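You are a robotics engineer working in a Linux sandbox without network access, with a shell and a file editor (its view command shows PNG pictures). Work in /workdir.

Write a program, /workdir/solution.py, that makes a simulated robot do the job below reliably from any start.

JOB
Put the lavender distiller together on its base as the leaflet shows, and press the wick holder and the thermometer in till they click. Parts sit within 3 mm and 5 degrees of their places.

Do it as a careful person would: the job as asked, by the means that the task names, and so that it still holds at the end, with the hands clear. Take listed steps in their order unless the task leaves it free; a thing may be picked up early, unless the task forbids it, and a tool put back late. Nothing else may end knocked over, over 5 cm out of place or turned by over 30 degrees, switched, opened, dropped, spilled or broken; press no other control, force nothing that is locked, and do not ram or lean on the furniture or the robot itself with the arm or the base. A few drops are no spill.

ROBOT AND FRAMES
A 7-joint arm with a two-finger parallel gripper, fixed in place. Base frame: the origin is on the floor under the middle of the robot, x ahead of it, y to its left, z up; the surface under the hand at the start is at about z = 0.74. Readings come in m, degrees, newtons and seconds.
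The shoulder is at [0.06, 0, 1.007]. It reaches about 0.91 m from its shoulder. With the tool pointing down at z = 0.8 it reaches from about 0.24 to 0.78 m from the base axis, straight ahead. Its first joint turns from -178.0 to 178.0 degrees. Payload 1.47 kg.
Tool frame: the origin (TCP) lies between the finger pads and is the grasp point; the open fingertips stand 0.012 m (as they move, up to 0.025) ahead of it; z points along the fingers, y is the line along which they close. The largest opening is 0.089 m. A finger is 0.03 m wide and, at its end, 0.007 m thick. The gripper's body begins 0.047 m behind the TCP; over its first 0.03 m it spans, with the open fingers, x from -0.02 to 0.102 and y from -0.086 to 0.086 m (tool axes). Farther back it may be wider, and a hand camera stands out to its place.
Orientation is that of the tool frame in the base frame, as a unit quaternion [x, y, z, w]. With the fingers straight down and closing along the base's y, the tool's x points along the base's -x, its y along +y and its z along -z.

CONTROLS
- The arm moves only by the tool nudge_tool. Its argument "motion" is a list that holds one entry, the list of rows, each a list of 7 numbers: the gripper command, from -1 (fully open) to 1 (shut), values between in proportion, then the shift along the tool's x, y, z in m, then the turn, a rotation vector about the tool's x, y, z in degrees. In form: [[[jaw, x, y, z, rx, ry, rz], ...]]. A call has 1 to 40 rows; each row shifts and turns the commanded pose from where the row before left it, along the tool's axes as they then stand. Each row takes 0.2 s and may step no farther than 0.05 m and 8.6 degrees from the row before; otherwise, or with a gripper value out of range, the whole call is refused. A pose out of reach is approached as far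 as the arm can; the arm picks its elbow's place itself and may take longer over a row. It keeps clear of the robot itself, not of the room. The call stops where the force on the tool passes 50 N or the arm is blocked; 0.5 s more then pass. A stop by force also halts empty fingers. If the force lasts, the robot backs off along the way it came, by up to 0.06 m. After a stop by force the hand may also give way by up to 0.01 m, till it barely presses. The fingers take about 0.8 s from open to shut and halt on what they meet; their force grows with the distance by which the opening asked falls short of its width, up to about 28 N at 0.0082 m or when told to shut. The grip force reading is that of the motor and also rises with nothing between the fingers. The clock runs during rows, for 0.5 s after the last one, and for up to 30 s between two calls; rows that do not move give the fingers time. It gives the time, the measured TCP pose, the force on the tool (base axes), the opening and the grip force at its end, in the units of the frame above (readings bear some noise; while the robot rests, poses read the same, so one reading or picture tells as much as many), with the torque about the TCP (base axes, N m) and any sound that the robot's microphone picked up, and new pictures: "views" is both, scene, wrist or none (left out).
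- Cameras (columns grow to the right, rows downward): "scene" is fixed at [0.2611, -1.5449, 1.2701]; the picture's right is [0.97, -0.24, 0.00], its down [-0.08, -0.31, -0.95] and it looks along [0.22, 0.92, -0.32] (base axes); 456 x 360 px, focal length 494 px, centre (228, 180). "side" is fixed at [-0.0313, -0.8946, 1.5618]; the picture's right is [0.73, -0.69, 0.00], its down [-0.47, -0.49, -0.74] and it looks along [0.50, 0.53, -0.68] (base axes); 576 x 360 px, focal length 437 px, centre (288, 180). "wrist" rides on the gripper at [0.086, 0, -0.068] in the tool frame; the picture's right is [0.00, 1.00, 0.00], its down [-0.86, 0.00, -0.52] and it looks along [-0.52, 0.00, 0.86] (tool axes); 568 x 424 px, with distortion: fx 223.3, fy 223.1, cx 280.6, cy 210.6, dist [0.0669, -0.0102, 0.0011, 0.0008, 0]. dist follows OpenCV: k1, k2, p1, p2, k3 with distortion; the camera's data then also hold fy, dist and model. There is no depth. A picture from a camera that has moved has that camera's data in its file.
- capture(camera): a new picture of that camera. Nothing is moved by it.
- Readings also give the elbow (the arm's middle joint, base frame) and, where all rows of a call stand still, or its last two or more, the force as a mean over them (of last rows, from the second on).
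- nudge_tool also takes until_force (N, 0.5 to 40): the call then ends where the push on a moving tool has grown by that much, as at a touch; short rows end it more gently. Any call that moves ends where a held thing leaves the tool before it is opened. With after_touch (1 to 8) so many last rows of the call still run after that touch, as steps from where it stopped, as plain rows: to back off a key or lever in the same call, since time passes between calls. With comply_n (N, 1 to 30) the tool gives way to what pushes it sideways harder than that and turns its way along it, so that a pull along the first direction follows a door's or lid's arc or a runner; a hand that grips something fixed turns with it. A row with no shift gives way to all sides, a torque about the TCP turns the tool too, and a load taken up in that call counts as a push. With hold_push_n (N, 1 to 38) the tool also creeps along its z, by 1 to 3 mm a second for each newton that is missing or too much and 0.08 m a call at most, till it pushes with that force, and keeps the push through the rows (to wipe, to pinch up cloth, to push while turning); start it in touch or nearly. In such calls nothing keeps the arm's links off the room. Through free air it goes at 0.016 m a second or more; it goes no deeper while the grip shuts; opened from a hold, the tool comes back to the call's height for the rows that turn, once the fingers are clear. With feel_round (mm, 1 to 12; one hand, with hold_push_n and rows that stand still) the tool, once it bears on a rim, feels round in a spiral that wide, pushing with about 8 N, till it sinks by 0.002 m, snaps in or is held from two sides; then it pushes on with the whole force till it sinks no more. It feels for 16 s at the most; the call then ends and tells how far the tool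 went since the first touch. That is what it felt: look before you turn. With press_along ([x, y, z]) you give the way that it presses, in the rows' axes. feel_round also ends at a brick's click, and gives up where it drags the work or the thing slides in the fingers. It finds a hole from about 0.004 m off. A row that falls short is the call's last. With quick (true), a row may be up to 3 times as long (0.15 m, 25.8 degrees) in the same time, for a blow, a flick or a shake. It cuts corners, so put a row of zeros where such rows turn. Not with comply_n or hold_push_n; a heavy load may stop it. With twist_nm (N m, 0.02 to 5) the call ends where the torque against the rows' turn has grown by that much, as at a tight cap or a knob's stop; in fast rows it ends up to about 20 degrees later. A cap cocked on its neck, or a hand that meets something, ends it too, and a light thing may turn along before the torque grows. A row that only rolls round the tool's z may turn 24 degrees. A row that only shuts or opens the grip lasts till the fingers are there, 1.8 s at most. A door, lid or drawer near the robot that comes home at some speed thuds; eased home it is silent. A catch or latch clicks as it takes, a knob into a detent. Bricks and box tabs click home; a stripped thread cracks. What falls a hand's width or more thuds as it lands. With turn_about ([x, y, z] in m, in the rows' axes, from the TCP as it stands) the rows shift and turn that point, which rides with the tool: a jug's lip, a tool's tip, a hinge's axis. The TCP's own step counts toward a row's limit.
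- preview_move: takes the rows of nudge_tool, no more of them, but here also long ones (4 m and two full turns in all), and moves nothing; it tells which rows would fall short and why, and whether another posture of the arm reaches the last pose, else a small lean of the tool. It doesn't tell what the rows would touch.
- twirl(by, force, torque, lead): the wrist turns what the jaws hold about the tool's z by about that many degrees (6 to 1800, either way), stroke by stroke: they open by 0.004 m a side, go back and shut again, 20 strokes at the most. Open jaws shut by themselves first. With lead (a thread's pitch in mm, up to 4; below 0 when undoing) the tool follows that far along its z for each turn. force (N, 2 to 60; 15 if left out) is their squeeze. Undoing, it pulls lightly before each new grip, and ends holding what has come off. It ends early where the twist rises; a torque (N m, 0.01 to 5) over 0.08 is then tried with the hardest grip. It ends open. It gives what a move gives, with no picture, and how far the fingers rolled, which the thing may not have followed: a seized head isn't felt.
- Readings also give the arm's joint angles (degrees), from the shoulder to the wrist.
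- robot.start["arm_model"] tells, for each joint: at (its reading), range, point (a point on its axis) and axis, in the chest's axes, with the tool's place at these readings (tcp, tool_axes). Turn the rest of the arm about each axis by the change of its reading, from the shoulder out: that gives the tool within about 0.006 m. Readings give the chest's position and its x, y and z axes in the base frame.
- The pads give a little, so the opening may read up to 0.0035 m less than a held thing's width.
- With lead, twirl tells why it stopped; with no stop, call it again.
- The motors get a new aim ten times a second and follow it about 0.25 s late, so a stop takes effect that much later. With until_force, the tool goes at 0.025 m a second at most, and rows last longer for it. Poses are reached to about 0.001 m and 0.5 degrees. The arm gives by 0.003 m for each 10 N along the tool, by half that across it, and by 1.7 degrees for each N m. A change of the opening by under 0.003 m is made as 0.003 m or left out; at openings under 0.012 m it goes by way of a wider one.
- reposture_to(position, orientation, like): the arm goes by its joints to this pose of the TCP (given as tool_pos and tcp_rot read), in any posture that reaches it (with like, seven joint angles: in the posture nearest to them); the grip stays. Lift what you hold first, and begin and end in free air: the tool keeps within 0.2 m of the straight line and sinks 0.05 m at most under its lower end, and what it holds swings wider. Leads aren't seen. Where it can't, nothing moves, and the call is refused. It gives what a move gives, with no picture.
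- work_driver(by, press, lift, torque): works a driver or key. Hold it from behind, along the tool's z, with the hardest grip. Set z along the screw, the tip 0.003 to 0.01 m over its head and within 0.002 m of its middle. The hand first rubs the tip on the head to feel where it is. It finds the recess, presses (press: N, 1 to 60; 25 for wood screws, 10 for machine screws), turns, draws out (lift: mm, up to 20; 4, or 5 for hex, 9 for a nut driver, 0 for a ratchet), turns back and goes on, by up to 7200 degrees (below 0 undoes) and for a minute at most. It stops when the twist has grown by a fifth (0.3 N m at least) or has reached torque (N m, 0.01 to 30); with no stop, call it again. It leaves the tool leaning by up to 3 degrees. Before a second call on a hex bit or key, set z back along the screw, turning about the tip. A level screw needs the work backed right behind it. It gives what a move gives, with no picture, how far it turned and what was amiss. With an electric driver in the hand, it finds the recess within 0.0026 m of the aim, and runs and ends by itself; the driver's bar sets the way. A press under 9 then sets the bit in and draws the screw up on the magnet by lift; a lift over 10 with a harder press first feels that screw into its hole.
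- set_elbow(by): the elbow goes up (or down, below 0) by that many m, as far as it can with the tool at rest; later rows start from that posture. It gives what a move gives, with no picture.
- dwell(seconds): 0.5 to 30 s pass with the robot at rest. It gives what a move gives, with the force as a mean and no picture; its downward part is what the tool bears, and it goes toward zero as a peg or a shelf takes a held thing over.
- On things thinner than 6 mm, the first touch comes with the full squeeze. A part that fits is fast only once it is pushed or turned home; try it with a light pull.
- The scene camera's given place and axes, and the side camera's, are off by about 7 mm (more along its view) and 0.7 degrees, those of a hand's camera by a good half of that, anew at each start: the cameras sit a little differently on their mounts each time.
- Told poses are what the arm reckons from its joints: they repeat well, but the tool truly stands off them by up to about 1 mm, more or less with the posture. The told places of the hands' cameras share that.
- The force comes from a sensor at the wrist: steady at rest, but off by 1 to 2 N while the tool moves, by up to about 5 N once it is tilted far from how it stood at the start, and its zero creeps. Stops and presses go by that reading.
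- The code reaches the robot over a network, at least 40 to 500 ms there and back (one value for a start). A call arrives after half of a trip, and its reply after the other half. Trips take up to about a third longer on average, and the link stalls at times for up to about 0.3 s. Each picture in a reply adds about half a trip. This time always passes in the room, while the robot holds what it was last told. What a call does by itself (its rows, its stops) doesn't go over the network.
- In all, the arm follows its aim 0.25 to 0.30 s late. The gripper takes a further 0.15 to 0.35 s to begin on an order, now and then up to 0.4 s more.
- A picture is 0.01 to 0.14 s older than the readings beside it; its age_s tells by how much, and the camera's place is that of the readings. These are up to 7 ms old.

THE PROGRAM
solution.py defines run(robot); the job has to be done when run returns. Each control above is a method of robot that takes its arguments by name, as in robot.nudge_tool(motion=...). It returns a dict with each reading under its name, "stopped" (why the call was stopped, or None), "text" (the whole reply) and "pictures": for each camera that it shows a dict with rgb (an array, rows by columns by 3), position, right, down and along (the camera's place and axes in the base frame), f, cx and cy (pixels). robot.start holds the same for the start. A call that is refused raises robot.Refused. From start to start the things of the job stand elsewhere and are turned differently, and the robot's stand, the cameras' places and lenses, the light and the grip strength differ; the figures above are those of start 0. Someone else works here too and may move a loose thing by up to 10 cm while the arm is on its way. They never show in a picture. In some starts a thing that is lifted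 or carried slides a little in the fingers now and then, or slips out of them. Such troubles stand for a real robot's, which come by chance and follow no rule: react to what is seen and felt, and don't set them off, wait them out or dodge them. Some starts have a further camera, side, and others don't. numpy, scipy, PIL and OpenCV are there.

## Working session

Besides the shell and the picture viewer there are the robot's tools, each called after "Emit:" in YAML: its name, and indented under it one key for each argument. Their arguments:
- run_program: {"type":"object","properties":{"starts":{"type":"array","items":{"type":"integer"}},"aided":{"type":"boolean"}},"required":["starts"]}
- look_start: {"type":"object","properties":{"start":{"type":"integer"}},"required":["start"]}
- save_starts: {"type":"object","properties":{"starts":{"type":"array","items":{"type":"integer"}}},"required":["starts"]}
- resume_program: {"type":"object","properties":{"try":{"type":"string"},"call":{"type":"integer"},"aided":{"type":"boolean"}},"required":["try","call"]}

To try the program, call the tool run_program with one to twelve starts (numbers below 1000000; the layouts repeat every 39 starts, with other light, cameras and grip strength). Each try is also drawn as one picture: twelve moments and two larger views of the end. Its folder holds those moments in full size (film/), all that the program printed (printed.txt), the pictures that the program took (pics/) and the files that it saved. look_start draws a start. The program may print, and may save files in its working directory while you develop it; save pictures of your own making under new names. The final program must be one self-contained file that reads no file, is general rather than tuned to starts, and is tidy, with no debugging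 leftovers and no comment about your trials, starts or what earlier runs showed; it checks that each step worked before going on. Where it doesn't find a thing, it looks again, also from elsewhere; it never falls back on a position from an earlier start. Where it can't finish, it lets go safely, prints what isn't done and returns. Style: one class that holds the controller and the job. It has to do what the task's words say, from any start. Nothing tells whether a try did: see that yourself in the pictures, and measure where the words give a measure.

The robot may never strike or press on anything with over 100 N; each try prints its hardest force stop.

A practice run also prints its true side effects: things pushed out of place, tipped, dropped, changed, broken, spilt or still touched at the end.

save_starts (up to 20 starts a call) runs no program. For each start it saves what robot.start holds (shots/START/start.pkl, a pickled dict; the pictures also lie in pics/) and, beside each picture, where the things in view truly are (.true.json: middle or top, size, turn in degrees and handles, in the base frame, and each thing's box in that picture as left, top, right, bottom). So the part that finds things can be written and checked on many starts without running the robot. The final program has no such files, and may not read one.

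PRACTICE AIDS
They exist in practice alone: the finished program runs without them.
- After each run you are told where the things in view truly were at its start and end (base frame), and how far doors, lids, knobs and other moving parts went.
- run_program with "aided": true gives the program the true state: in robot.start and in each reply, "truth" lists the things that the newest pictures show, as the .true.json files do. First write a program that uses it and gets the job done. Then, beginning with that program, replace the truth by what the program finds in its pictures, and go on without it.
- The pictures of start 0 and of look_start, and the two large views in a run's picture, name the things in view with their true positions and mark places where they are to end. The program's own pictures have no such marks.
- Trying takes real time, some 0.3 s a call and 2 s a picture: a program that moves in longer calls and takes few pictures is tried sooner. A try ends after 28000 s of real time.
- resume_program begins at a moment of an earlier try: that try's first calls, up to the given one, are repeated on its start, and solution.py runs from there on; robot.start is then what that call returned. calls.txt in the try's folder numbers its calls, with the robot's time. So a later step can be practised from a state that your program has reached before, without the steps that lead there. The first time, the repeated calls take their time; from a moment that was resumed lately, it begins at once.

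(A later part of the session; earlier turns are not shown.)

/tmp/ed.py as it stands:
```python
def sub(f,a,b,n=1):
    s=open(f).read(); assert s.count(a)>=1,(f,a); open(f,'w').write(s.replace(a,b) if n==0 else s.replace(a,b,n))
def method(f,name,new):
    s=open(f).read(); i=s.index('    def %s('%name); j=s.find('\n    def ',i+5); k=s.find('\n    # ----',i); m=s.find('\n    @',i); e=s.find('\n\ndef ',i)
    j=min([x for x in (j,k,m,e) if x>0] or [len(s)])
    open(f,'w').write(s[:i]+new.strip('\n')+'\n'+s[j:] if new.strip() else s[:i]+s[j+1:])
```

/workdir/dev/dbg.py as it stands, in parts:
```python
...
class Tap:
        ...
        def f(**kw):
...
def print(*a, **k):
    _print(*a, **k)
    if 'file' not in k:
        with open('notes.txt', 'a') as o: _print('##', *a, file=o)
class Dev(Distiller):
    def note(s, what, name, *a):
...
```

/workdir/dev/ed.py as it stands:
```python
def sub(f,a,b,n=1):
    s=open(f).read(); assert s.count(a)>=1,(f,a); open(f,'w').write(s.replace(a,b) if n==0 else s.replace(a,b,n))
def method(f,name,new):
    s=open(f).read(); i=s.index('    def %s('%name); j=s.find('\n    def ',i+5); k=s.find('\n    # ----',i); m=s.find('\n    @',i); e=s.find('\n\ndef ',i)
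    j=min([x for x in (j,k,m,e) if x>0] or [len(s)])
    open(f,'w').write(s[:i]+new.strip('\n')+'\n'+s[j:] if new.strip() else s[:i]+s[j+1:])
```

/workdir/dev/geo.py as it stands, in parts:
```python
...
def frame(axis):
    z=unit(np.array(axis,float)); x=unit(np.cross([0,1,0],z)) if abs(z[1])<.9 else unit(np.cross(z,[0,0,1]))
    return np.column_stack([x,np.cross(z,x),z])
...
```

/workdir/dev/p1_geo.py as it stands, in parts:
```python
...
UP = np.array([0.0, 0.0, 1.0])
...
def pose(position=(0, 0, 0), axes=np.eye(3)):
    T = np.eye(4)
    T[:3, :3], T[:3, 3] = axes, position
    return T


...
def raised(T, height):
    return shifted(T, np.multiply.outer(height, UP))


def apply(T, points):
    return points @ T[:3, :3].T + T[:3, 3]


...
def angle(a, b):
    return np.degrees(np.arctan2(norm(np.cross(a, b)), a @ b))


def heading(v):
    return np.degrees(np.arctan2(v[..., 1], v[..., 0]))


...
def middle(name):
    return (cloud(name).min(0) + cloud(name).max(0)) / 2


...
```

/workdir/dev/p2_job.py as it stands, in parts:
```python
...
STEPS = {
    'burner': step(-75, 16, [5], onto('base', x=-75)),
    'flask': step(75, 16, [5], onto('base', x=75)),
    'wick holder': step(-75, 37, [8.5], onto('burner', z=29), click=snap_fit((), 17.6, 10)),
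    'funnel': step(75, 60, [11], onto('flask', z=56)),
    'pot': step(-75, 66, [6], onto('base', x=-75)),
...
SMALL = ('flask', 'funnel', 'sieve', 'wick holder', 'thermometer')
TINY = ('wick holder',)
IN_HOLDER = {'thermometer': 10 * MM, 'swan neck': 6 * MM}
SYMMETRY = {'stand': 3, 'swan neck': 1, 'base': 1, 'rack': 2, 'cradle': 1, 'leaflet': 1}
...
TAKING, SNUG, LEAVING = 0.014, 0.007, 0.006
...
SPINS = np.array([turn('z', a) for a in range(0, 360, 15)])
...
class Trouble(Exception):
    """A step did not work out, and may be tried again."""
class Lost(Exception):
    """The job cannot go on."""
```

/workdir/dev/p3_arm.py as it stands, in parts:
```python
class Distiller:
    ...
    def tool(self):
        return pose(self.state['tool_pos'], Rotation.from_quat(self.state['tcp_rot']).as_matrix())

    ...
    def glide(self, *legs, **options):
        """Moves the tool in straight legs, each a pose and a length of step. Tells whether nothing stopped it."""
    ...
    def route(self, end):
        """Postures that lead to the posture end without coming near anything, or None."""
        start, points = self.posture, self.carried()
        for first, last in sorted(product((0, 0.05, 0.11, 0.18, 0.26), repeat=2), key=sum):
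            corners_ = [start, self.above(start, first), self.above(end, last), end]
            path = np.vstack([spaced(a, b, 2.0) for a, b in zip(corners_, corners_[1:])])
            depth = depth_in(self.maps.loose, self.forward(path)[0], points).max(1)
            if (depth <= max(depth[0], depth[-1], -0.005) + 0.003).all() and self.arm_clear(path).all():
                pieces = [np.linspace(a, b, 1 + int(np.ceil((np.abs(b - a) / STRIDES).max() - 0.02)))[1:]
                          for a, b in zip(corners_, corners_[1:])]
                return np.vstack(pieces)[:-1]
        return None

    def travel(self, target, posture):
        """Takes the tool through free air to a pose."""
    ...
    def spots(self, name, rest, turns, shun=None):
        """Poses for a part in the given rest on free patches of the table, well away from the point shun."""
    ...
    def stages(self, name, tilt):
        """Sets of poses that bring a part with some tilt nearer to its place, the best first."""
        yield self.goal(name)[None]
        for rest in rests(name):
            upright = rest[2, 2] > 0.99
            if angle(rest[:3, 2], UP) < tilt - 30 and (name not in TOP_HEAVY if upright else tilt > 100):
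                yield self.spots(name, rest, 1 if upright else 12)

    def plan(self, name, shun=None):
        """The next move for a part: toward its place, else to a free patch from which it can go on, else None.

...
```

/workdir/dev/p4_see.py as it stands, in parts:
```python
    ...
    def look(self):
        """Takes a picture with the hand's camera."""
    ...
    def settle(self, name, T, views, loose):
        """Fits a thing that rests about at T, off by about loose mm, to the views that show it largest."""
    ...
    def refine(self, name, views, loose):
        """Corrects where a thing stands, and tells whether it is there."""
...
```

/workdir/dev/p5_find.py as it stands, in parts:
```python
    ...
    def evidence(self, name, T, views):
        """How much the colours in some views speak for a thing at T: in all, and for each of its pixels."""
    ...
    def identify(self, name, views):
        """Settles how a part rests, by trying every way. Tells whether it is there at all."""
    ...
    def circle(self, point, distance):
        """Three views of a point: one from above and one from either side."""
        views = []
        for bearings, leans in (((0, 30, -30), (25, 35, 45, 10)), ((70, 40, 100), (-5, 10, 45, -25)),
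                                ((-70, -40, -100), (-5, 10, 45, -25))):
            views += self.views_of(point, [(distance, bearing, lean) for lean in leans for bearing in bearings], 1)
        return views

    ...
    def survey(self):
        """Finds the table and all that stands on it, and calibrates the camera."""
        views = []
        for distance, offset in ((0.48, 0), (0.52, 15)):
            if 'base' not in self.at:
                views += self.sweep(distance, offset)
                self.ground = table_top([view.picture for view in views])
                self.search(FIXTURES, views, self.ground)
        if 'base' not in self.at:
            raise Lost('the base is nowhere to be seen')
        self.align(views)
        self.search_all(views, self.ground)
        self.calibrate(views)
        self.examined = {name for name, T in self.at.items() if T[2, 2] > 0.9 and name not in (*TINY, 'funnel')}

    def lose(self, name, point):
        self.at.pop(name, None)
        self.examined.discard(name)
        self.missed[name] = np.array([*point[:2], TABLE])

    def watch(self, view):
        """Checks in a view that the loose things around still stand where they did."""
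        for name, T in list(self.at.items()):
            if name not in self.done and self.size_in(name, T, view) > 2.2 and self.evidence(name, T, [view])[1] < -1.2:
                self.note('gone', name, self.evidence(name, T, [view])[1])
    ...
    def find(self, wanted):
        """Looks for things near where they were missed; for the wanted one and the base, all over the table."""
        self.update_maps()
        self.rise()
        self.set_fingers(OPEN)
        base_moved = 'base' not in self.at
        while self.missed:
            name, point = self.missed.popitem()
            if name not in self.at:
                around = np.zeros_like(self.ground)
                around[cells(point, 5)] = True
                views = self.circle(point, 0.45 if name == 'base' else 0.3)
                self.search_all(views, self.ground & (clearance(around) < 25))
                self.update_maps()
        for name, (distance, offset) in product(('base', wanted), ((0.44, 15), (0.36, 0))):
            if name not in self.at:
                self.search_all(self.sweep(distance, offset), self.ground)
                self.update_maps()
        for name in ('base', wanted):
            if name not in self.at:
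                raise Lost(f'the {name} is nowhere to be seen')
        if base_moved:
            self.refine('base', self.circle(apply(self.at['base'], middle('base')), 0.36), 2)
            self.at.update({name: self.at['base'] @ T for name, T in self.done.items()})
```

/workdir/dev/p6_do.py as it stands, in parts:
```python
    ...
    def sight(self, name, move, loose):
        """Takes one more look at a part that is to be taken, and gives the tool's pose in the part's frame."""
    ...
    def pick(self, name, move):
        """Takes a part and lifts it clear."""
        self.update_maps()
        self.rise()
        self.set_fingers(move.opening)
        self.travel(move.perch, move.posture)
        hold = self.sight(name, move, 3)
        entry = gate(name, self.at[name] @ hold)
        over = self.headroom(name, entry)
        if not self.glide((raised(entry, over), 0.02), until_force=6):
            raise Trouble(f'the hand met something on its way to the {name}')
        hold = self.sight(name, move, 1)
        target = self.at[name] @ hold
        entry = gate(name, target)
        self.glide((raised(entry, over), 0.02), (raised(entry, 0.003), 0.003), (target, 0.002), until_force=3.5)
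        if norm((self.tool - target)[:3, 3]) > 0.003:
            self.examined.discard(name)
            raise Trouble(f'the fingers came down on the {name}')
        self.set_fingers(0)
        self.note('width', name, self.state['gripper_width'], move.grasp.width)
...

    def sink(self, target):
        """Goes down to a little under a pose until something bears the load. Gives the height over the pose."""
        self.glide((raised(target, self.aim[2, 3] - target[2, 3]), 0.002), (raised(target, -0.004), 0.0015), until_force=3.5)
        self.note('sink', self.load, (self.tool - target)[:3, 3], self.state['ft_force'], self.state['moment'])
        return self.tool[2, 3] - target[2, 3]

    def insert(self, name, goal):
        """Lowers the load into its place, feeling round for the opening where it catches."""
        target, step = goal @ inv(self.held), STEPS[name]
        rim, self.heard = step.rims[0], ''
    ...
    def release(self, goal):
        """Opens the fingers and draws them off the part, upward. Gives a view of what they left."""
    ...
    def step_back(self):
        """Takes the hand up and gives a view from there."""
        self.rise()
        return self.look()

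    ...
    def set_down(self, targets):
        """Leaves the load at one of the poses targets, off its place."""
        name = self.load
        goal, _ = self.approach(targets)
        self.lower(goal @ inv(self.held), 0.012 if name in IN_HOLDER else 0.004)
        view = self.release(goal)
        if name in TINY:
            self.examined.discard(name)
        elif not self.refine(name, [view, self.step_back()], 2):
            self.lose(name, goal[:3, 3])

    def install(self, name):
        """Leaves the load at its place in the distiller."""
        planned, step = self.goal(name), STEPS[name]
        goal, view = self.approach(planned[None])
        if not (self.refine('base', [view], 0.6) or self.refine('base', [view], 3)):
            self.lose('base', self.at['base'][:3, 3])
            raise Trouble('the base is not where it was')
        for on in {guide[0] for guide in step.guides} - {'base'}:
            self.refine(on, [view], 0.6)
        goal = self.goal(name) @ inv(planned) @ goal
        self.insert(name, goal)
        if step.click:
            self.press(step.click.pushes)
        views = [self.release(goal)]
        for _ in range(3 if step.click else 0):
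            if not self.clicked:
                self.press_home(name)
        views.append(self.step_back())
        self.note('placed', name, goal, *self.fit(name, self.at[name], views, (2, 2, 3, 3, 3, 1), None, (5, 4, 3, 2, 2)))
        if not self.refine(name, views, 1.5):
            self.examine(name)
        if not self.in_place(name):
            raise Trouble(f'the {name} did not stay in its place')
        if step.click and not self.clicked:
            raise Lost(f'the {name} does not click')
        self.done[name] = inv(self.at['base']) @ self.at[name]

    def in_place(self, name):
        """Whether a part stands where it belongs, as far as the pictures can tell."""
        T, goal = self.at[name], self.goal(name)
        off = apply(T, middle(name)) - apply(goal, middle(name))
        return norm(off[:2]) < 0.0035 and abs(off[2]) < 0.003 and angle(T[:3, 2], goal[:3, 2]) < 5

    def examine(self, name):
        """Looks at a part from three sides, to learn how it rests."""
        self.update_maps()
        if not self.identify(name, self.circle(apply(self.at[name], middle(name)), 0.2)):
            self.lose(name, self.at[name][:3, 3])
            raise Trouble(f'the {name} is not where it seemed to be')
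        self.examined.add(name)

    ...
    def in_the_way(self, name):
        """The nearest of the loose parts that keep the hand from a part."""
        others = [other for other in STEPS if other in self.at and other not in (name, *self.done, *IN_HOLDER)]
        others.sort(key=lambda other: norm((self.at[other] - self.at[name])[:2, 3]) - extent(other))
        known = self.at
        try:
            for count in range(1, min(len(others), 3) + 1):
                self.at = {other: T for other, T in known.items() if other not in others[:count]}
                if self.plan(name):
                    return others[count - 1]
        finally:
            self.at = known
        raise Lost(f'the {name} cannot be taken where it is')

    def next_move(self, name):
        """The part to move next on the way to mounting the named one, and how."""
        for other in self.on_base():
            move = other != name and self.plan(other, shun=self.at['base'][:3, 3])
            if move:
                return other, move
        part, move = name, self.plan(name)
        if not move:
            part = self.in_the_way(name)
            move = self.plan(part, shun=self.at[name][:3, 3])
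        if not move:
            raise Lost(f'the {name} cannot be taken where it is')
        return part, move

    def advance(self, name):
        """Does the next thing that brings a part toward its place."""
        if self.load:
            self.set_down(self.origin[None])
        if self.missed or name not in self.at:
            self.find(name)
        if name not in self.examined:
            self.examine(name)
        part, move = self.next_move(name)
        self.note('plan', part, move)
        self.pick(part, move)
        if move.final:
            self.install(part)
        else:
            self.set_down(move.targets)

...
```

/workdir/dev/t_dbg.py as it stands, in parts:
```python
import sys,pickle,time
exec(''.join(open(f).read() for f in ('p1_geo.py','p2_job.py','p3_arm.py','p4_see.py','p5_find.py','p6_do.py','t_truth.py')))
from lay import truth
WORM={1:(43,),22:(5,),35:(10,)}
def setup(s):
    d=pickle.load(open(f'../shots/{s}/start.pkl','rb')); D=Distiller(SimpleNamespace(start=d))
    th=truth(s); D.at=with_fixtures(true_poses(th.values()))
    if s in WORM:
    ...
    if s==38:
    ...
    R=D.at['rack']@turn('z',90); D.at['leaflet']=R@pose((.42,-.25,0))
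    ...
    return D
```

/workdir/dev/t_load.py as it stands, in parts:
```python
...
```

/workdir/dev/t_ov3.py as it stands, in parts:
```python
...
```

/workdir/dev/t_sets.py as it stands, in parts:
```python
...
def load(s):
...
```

```bash
cd /workdir/dev; export OMP_NUM_THREADS=1; cat > /tmp/e.py <<'EOF'
exec(open('ed.py').read())
method('p6_do.py','sight','''    def sight(self, name, move, views):
        """Adds a look at a part that is to be taken to some views, and gives the tool's pose in the part's frame."""
        views.append(self.look())
        self.watch(views[-1])
        if name in TINY and len(views) > 1:
            self.identify(name, views)
        if not self.refine(name, views[-1:], 1 if len(views) > 1 else 3):
            self.lose(name, self.at[name][:3, 3])
            raise Trouble(f'the {name} is not where it was')
        planned = move.source @ move.hold
        hold = min(move.grasp.tools, key=lambda T: norm((self.at[name] @ T - planned)[:3, :3]))
        error = (self.at[name] @ hold - planned)[:3]
        if norm(error[:, 3]) > 0.006 or norm(error[:, :3]) > 0.3:
            raise Trouble(f'the {name} stands otherwise than it seemed')
        return hold
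''')
sub('p6_do.py',"        hold = self.sight(name, move, 3)\n","        views = []\n        hold = self.sight(name, move, views)\n")
sub('p6_do.py',"hold = self.sight(name, move, 1)","hold = self.sight(name, move, views)")
method('p6_do.py','sink','''    def sink(self, target):
        """Goes down to a pose, and farther if need be, until something bears the load. Gives the height over the pose."""
        for depth in (0.004, 0.014):
            legs = (raised(target, self.aim[2, 3] - target[2, 3]), 0.002), (raised(target, -depth), 0.0015)
            if not self.glide(*legs, until_force=3.5):
                self.note('sink', self.load, (self.tool - target)[:3, 3], self.state['ft_force'], self.state['moment'])
                return self.tool[2, 3] - target[2, 3]
        raise Trouble('nothing is there to bear the part')
''')
sub('p6_do.py','''        view = self.release(goal)
        if name in TINY:
            self.examined.discard(name)
        elif not self.refine(name, [view, self.step_back()], 2):
            self.lose(name, goal[:3, 3])
''','''        views = [self.release(goal), self.step_back()]
        if not (self.identify(name, views) if name in SMALL else self.refine(name, views, 2)):
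            self.lose(name, goal[:3, 3])
''')
sub('p6_do.py','''        if not self.refine(name, views, 1.5):
            self.examine(name)
        if not self.in_place(name):
''','''        if not (self.refine(name, views, 1.5) or self.refine(name, self.circle(goal[:3, 3], 0.24), 3)):
            self.lose(name, goal[:3, 3])
        if name not in self.at or not self.in_place(name):
''')
sub('p6_do.py','''        raise Lost(f'the {name} cannot be taken where it is')

    def next_move''','''        return None

    def next_move''')
sub('p6_do.py','''            move = self.plan(part, shun=self.at[name][:3, 3])
        if not move:
            raise Lost(f'the {name} cannot be taken where it is')
''','''            move = part and self.plan(part, shun=self.at[name][:3, 3])
        if not move:
            self.lose(name, self.at[name][:3, 3])
            raise Trouble(f'the {name} cannot be taken as it seems to lie')
''')
sub('p6_do.py','''        if name not in self.examined:
            self.examine(name)
''','''        if self.in_place(name) and not STEPS[name].click and name not in SYMMETRY:
            self.done[name] = inv(self.at['base']) @ self.at[name]
            return
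        if name not in self.examined:
            self.examine(name)
''')
sub('p5_find.py','''        for name in ('base', wanted):
            if name not in self.at:
                raise Lost(f'the {name} is nowhere to be seen')
        if base_moved:
            self.refine('base', self.circle(apply(self.at['base'], middle('base')), 0.36), 2)
            self.at.update({name: self.at['base'] @ T for name, T in self.done.items()})
''','''        if 'base' not in self.at:
            raise Lost('the base is nowhere to be seen')
        if base_moved:
            self.refine('base', self.circle(apply(self.at['base'], middle('base')), 0.36), 2)
            self.at.update({name: self.at['base'] @ T for name, T in self.done.items()})
        if wanted not in self.at:
            self.search_place(wanted)

    def search_place(self, name):
        """Looks for a part in its own place, or caught on a rim above that."""
        goal = self.goal(name)
        views = self.circle(apply(goal, middle(name)), 0.24)
        starts = [raised(goal, height) @ spin for height in (0, *STEPS[name].rims)
                  for spin in SPINS[::24 // SYMMETRY.get(name, 1)]]
        T, quality = max((self.settle(name, start, views, 4) for start in starts), key=lambda f: f[1])
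        if quality < 0.42 or self.evidence(name, T, views)[1] < 0.5:
            raise Lost(f'the {name} is nowhere to be seen')
        self.at[name] = T
        self.examined.add(name)
''')
sub('p3_arm.py','''                yield self.spots(name, rest, 1 if upright else 12)
''','''                yield self.spots(name, rest, 1 if upright else 12)
        if name == 'swan neck' and tilt > 30 and 'cradle' in self.at:
            yield raised(self.at['cradle'], IN_HOLDER[name])[None]
''')
sub('p6_do.py'," and not STEPS[name].click and name not in SYMMETRY:"," and not STEPS[name].click:")
sub('p6_do.py','''        return norm(off[:2]) < 0.0035 and abs(off[2]) < 0.003 and angle(T[:3, 2], goal[:3, 2]) < 5''','''        period = 360 / SYMMETRY.get(name, 360)
        turned = abs((heading(T[:3, 0]) - heading(goal[:3, 0]) + period / 2) % period - period / 2)
        return norm(off[:2]) < 0.0035 and abs(off[2]) < 0.003 and max(angle(T[:3, 2], goal[:3, 2]), turned) < 5''')
sub('p6_do.py',"off = apply(T, middle(name)) - apply(goal, middle(name))","off = apply(T - goal, middle(name) * UP)")
sub('p5_find.py','''        starts = [raised(goal, height) @ spin for height in (0, *STEPS[name].rims)
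                  for spin in SPINS[::24 // SYMMETRY.get(name, 1)]]
''','''        starts = raised([goal] * (len(STEPS[name].rims) + 1), [0, *STEPS[name].rims])
''')
EOF
python3 /tmp/e.py; python3 - <<'EOF'
exec(open('t_dbg.py').read())
print({n:(middle(n)*1e3).round(1) for n in ('stand','worm','swan neck')})
EOF
(timeout 560 python3 t_drop.py 6 110 swan_neck > /tmp/b.txt 2>&1 & python3 t_plan.py 7 12 19 22 24 26 32 38; wait; cat /tmp/b.txt)
```

```text
{'stand': array([ 0. ,  0. , 52.5]), 'worm': array([ 0. ,  0. , 57.5]), 'swan neck': array([ 0.1,  0. , 52.9])}
7 24s flask:24/24 wick *:0/0 wick *:65/24 funne:24/24 stand:31/32 bucke:31/31 worm:31/31 lid:32/32 swan :20/20 therm:32/31
12 11s flask:32/31 wick *:65/24 worm:23/23 lid:23/24 helme:24/24 therm:24/23
19 13s wick *:0/0 wick *:65/23 stand:24/23 bucke:24/24 worm:24/24 lid:24/24 therm:24/24
22 7s worm*:0/0 wick *:0/0 wick *:65/24 worm:41/48
24 6s wick *:0/0 wick *:65/23 pot:24/24 lid:24/24
26 18s burne:16/16 wick *:0/0 wick *:65/24 wick :15/15 pot:24/24 sieve:24/23 colum:24/23 baske:23/24 helme:23/23 swan :21/21
32 8s wick *:33/33 wick *:65/23 stand:24/23 lid:23/23
38 7s wick *:0/0 wick *:65/23 funne:6/56 helme:24/24
swan neck tilt 88 max 25s F F F 88>F 88>F F
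swan neck tilt 88 max 24s 88>F 0>F 88>F F F 0>F
```

```bash
cd /workdir/dev; export OMP_NUM_THREADS=1; cat > /tmp/e.py <<'EOF'
exec(open('ed.py').read())
sub('p6_do.py',"middle(name) * UP)","middle(name))")
sub('p6_do.py',"if self.in_place(name) and not STEPS[name].click:","if self.in_place(name) and (self.clicked or not STEPS[name].click):")
EOF
python3 /tmp/e.py; ./build.sh dbg
```

```text
1722 ../solution.py
```

Emit:
run_program:
  starts: [38,24,35,26,61,19]
  aided: true

```text
start 38: the program ran to its end; ended at 823 s after 403 calls; force stops 0; side effects: none; picture: runs/016_start38/film.png
truly, at the start (base frame, m): distiller base middle [0.494, 0.42, 0.776], turned -38.0 degrees; spirit burner middle [0.218, 0.407, 0.754], turned 143.0 degrees; oil flask middle [0.415, 0.132, 0.768], turned 162.0 degrees; small funnel middle [0.342, 0.326, 0.751], turned -56.0 degrees; cooler stand middle [0.715, 0.199, 0.791], turned -119.0 degrees; copper pot middle [0.286, 0.637, 0.782], turned 136.0 degrees; sieve plate middle [0.191, 0.317, 0.75], turned 11.0 degrees; copper column middle [0.12, 0.441, 0.776], turned -147.0 degrees; lavender basket middle [0.144, 0.598, 0.768], turned 28.0 degrees; onion helmet middle [0.191, 0.762, 0.775], turned -137.0 degrees; cooling bucket middle [0.534, 0.157, 0.779], turned -42.0 degrees; copper worm middle [0.261, 0.483, 0.797], turned 130.0 degrees; bucket lid middle [0.75, 0.043, 0.751], turned 147.0 degrees; swan neck middle [0.573, -0.014, 0.8], turned -45.0 degrees; wick holder middle [0.031, 0.508, 0.749], turned -94.0 degrees; thermometer middle [0.403, 0.205, 0.776], turned -45.0 degrees
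truly, at the end (base frame, m): distiller base middle [0.494, 0.421, 0.776], turned -38.0 degrees; spirit burner middle [0.435, 0.466, 0.77], turned 104.0 degrees; oil flask middle [0.553, 0.374, 0.784], turned -176.0 degrees; small funnel middle [0.553, 0.374, 0.815], turned -75.0 degrees; cooler stand middle [0.554, 0.374, 0.807], turned -158.0 degrees; copper pot middle [0.435, 0.468, 0.848], turned 113.0 degrees; sieve plate middle [0.434, 0.469, 0.889], turned 47.0 degrees; copper column middle [0.436, 0.468, 0.918], turned 175.0 degrees; lavender basket middle [0.437, 0.468, 0.934], turned 5.0 degrees; onion helmet middle [0.436, 0.468, 0.98], turned -151.0 degrees; cooling bucket middle [0.554, 0.374, 0.891], turned -4.0 degrees; copper worm middle [0.554, 0.375, 0.896], turned 83.0 degrees; bucket lid middle [0.555, 0.375, 0.935], turned -161.0 degrees; swan neck middle [0.495, 0.422, 0.994], turned -38.0 degrees; wick holder middle [0.435, 0.466, 0.789], turned -20.0 degrees; thermometer middle [0.514, 0.406, 1.046], turned -39.0 degrees
The distiller is assembled.
calls 403 pics 122 real 865 cpu 83 sim 823.2 eye [-3.9  3.4 -0.7] [-0.2 -0.2  0.2]

start 24: the program ran to its end; ended at 688 s after 387 calls; force stops 0; side effects: none; picture: runs/016_start24/film.png
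truly, at the start (base frame, m): distiller base middle [0.501, 0.378, 0.776], turned -26.0 degrees; spirit burner middle [0.198, 0.316, 0.754], turned 144.0 degrees; oil flask middle [0.488, 0.118, 0.768], turned 0.0 degrees; small funnel middle [0.403, 0.107, 0.755], turned -63.0 degrees; cooler stand middle [0.72, 0.255, 0.791], turned -26.0 degrees; copper pot middle [0.446, 0.685, 0.782], turned 34.0 degrees; sieve plate middle [0.061, 0.59, 0.75], turned -88.0 degrees; copper column middle [0.173, 0.503, 0.776], turned -45.0 degrees; lavender basket middle [0.302, 0.518, 0.768], turned -165.0 degrees; onion helmet middle [0.208, 0.71, 0.775], turned -96.0 degrees; cooling bucket middle [0.631, 0.15, 0.779], turned 99.0 degrees; copper worm middle [0.228, 0.408, 0.797], turned 129.0 degrees; bucket lid middle [0.818, 0.144, 0.751], turned 36.0 degrees; swan neck middle [0.573, -0.014, 0.8], turned -45.0 degrees; wick holder middle [0.248, 0.346, 0.749], turned 69.0 degrees; thermometer middle [0.403, 0.205, 0.776], turned -45.0 degrees
truly, at the end (base frame, m): distiller base middle [0.501, 0.378, 0.776], turned -26.0 degrees; spirit burner middle [0.434, 0.411, 0.77], turned 147.0 degrees; oil flask middle [0.569, 0.345, 0.784], turned 19.0 degrees; small funnel middle [0.57, 0.345, 0.815], turned -28.0 degrees; cooler stand middle [0.569, 0.346, 0.807], turned -26.0 degrees; copper pot middle [0.435, 0.411, 0.848], turned 23.0 degrees; sieve plate middle [0.436, 0.412, 0.889], turned -114.0 degrees; copper column middle [0.435, 0.412, 0.918], turned -72.0 degrees; lavender basket middle [0.436, 0.412, 0.934], turned -177.0 degrees; onion helmet middle [0.436, 0.412, 0.98], turned -122.0 degrees; cooling bucket middle [0.569, 0.345, 0.891], turned 134.0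 degrees; copper worm middle [0.57, 0.346, 0.896], turned 93.0 degrees; bucket lid middle [0.57, 0.346, 0.935], turned 55.0 degrees; swan neck middle [0.503, 0.379, 0.994], turned -26.0 degrees; wick holder middle [0.434, 0.411, 0.789], turned -53.0 degrees; thermometer middle [0.525, 0.368, 1.046], turned -41.0 degrees
The distiller is assembled.
calls 387 pics 122 real 780 cpu 81 sim 687.7 eye [-0.6 -0.7  3.1] [ 0.2  0.2 -0.3]

start 35: the program ran to its end; ended at 762 s after 427 calls; force stops 0; side effects: none; picture: runs/016_start35/film.png
truly, at the start (base frame, m): distiller base middle [0.559, 0.276, 0.776], turned -45.0 degrees; spirit burner middle [0.445, 0.461, 0.754], turned -36.0 degrees; oil flask middle [0.374, 0.132, 0.768], turned -107.0 degrees; small funnel middle [0.569, 0.014, 0.755], turned -168.0 degrees; cooler stand middle [0.852, 0.071, 0.791], turned 40.0 degrees; copper pot middle [0.39, 0.559, 0.782], turned 123.0 degrees; sieve plate middle [0.21, 0.333, 0.75], turned 46.0 degrees; copper column middle [0.642, 0.38, 0.776], turned 20.0 degrees; lavender basket middle [0.293, 0.281, 0.768], turned 140.0 degrees; onion helmet middle [0.185, 0.466, 0.775], turned 12.0 degrees; cooling bucket middle [0.659, 0.066, 0.779], turned 55.0 degrees; copper worm middle [0.494, 0.243, 0.782], turned 115.0 degrees; bucket lid middle [0.78, -0.047, 0.751], turned -71.0 degrees; swan neck middle [0.679, -0.12, 0.8], turned -45.0 degrees; wick holder middle [0.359, 0.352, 0.749], turned -139.0 degrees; thermometer middle [0.509, 0.099, 0.776], turned -45.0 degrees
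truly, at the end (base frame, m): distiller base middle [0.559, 0.276, 0.776], turned -45.0 degrees; spirit burner middle [0.505, 0.33, 0.77], turned -36.0 degrees; oil flask middle [0.612, 0.224, 0.784], turned -107.0 degrees; small funnel middle [0.612, 0.224, 0.815], turned -129.0 degrees; cooler stand middle [0.612, 0.223, 0.807], turned 75.0 degrees; copper pot middle [0.505, 0.33, 0.848], turned 92.0 degrees; sieve plate middle [0.505, 0.331, 0.889], turned 46.0 degrees; copper column middle [0.506, 0.33, 0.918], turned 20.0 degrees; lavender basket middle [0.506, 0.331, 0.934], turned 126.0 degrees; onion helmet middle [0.506, 0.329, 0.98], turned -37.0 degrees; cooling bucket middle [0.612, 0.224, 0.891], turned 70.0 degrees; copper worm middle [0.612, 0.225, 0.896], turned 14.0 degrees; bucket lid middle [0.612, 0.225, 0.935], turned -28.0 degrees; swan neck middle [0.56, 0.277, 0.994], turned -45.0 degrees; wick holder middle [0.505, 0.33, 0.789], turned 102.0 degrees; thermometer middle [0.577, 0.259, 1.046], turned -29.0 degrees
The distiller is assembled.
calls 427 pics 131 real 848 cpu 89 sim 762.1 eye [-1.1  1.2 -2.1] [ 0.  -0.4  0.1]

start 26: the program ran to its end; ended at 549 s after 298 calls; force stops 0; side effects: none; picture: runs/016_start26/film.png
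truly, at the start (base frame, m): distiller base middle [0.662, 0.352, 0.776], turned -135.0 degrees; spirit burner middle [0.275, 0.34, 0.754], turned 125.0 degrees; oil flask middle [0.795, -0.14, 0.768], turned -22.0 degrees; small funnel middle [0.334, 0.548, 0.755], turned -15.0 degrees; cooler stand middle [0.743, 0.174, 0.791], turned 55.0 degrees; copper pot middle [0.435, 0.38, 0.782], turned -88.0 degrees; sieve plate middle [0.214, 0.485, 0.75], turned -127.0 degrees; copper column middle [0.475, 0.234, 0.776], turned -127.0 degrees; lavender basket middle [0.171, 0.416, 0.768], turned -27.0 degrees; onion helmet middle [0.45, 0.581, 0.775], turned -108.0 degrees; cooling bucket middle [0.672, 0.072, 0.779], turned 143.0 degrees; copper worm middle [0.337, 0.245, 0.797], turned 126.0 degrees; bucket lid middle [0.576, 0.004, 0.751], turned -47.0 degrees; swan neck middle [0.679, -0.12, 0.8], turned -45.0 degrees; wick holder middle [0.133, 0.359, 0.749], turned -114.0 degrees; thermometer middle [0.509, 0.099, 0.776], turned -45.0 degrees
truly, at the end (base frame, m): distiller base middle [0.662, 0.352, 0.776], turned -135.0 degrees; spirit burner middle [0.716, 0.405, 0.77], turned 97.0 degrees; oil flask middle [0.609, 0.299, 0.784], turned 22.0 degrees; small funnel middle [0.407, 0.538, 0.755], turned 171.0 degrees; cooler stand middle [0.743, 0.174, 0.791], turned 55.0 degrees; copper pot middle [0.435, 0.38, 0.782], turned -88.0 degrees; sieve plate middle [0.214, 0.485, 0.75], turned -127.0 degrees; copper column middle [0.475, 0.234, 0.776], turned -127.0 degrees; lavender basket middle [0.171, 0.416, 0.768], turned -27.0 degrees; onion helmet middle [0.45, 0.581, 0.775], turned -108.0 degrees; cooling bucket middle [0.672, 0.072, 0.779], turned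 143.0 degrees; copper worm middle [0.337, 0.245, 0.797], turned 126.0 degrees; bucket lid middle [0.576, 0.004, 0.751], turned -47.0 degrees; swan neck middle [0.679, -0.12, 0.8], turned -45.0 degrees; wick holder middle [0.716, 0.405, 0.789], turned -42.0 degrees; thermometer middle [0.509, 0.099, 0.776], turned -45.0 degrees
funnel: the funnel slipped out of the fingers
funnel: the funnel cannot be taken as it seems to lie
funnel: the funnel cannot be taken as it seems to lie
funnel: the funnel cannot be taken as it seems to lie
funnel: the funnel cannot be taken as it seems to lie
funnel: the funnel cannot be taken as it seems to lie
funnel: the funnel cannot be taken as it seems to lie
DBG ABORT the funnel cannot be taken as it seems to lie
Not done: funnel, pot, stand, sieve, bucket, column, worm, basket, lid, helmet, swan neck, thermometer
calls 298 pics 93 real 543 cpu 94 sim 549.1 eye [-1.1  1.4  4.4] [ 0.2 -0.1  0.1]

start 61: the program ran to its end; ended at 781 s after 443 calls; force stops 0; side effects: none; picture: runs/016_start61/film.png
truly, at the start (base frame, m): distiller base middle [0.653, -0.122, 0.776], turned 2.0 degrees; spirit burner middle [0.325, -0.276, 0.754], turned 42.0 degrees; oil flask middle [0.381, -0.601, 0.768], turned -61.0 degrees; small funnel middle [0.388, 0.069, 0.755], turned -120.0 degrees; cooler stand middle [0.619, -0.309, 0.791], turned 113.0 degrees; copper pot middle [0.706, 0.053, 0.782], turned -70.0 degrees; sieve plate middle [0.338, 0.177, 0.75], turned -73.0 degrees; copper column middle [0.547, 0.248, 0.776], turned 91.0 degrees; lavender basket middle [0.527, 0.07, 0.768], turned -71.0 degrees; onion helmet middle [0.52, 0.371, 0.775], turned 125.0 degrees; cooling bucket middle [0.426, -0.266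, 0.779], turned 17.0 degrees; copper worm middle [0.473, -0.063, 0.767], turned -82.0 degrees; bucket lid middle [0.505, -0.539, 0.751], turned 36.0 degrees; swan neck middle [0.345, -0.465, 0.8], turned -90.0 degrees; wick holder middle [0.332, 0.26, 0.749], turned -179.0 degrees; thermometer middle [0.38, -0.19, 0.776], turned -90.0 degrees
truly, at the end (base frame, m): distiller base middle [0.653, -0.122, 0.776], turned 2.0 degrees; spirit burner middle [0.578, -0.123, 0.77], turned 53.0 degrees; oil flask middle [0.728, -0.12, 0.784], turned -15.0 degrees; small funnel middle [0.728, -0.119, 0.815], turned -163.0 degrees; cooler stand middle [0.727, -0.12, 0.807], turned 122.0 degrees; copper pot middle [0.578, -0.124, 0.848], turned -84.0 degrees; sieve plate middle [0.579, -0.123, 0.889], turned -117.0 degrees; copper column middle [0.578, -0.124, 0.918], turned 47.0 degrees; lavender basket middle [0.578, -0.123, 0.934], turned -114.0 degrees; onion helmet middle [0.578, -0.124, 0.98], turned 66.0 degrees; cooling bucket middle [0.727, -0.12, 0.891], turned 76.0 degrees; copper worm middle [0.726, -0.119, 0.896], turned -88.0 degrees; bucket lid middle [0.727, -0.12, 0.935], turned 67.0 degrees; swan neck middle [0.652, -0.121, 0.994], turned 2.0 degrees; wick holder middle [0.578, -0.123, 0.789], turned 52.0 degrees; thermometer middle [0.677, -0.121, 1.046], turned -73.0 degrees
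The distiller is assembled.
calls 443 pics 132 real 913 cpu 93 sim 780.9 eye [ 5.3  2.9 -2.1] [-0.4 -0.1  0.1]

start 19: the program ran to its end; ended at 856 s after 459 calls; force stops 0; side effects: none; picture: runs/016_start19/film.png
truly, at the start (base frame, m): distiller base middle [0.625, 0.4, 0.776], turned 42.0 degrees; spirit burner middle [0.53, 0.496, 0.754], turned -174.0 degrees; oil flask middle [0.53, 0.068, 0.768], turned -98.0 degrees; small funnel middle [0.329, 0.258, 0.755], turned 57.0 degrees; cooler stand middle [0.719, 0.241, 0.791], turned -21.0 degrees; copper pot middle [0.401, 0.515, 0.782], turned -46.0 degrees; sieve plate middle [0.301, 0.684, 0.75], turned -166.0 degrees; copper column middle [0.345, 0.409, 0.776], turned 146.0 degrees; lavender basket middle [0.204, 0.424, 0.768], turned 19.0 degrees; onion helmet middle [0.257, 0.563, 0.775], turned -58.0 degrees; cooling bucket middle [0.594, 0.131, 0.779], turned 44.0 degrees; copper worm middle [0.279, 0.329, 0.797], turned -23.0 degrees; bucket lid middle [0.825, 0.135, 0.751], turned -66.0 degrees; swan neck middle [0.679, -0.049, 0.8], turned -45.0 degrees; wick holder middle [0.577, 0.01, 0.749], turned -85.0 degrees; thermometer middle [0.509, 0.17, 0.776], turned -45.0 degrees
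truly, at the end (base frame, m): distiller base middle [0.624, 0.4, 0.776], turned 42.0 degrees; spirit burner middle [0.569, 0.348, 0.77], turned -176.0 degrees; oil flask middle [0.68, 0.449, 0.784], turned -70.0 degrees; small funnel middle [0.68, 0.45, 0.815], turned 40.0 degrees; cooler stand middle [0.68, 0.45, 0.807], turned 42.0 degrees; copper pot middle [0.569, 0.348, 0.848], turned -79.0 degrees; sieve plate middle [0.569, 0.349, 0.889], turned -138.0 degrees; copper column middle [0.569, 0.348, 0.918], turned -175.0 degrees; lavender basket middle [0.569, 0.348, 0.934], turned -28.0 degrees; onion helmet middle [0.569, 0.348, 0.98], turned -90.0 degrees; cooling bucket middle [0.68, 0.451, 0.891], turned 86.0 degrees; copper worm middle [0.68, 0.451, 0.897], turned -39.0 degrees; bucket lid middle [0.68, 0.451, 0.935], turned -39.0 degrees; swan neck middle [0.625, 0.4, 0.994], turned 43.0 degrees; thermometer middle [0.643, 0.417, 1.046], turned -18.0 degrees
column: the column slipped out of the fingers
The distiller is assembled.
calls 459 pics 138 real 978 cpu 102 sim 856.3 eye [-0.7  0.7 -5.3] [-0.2  0.1  0. ]
```

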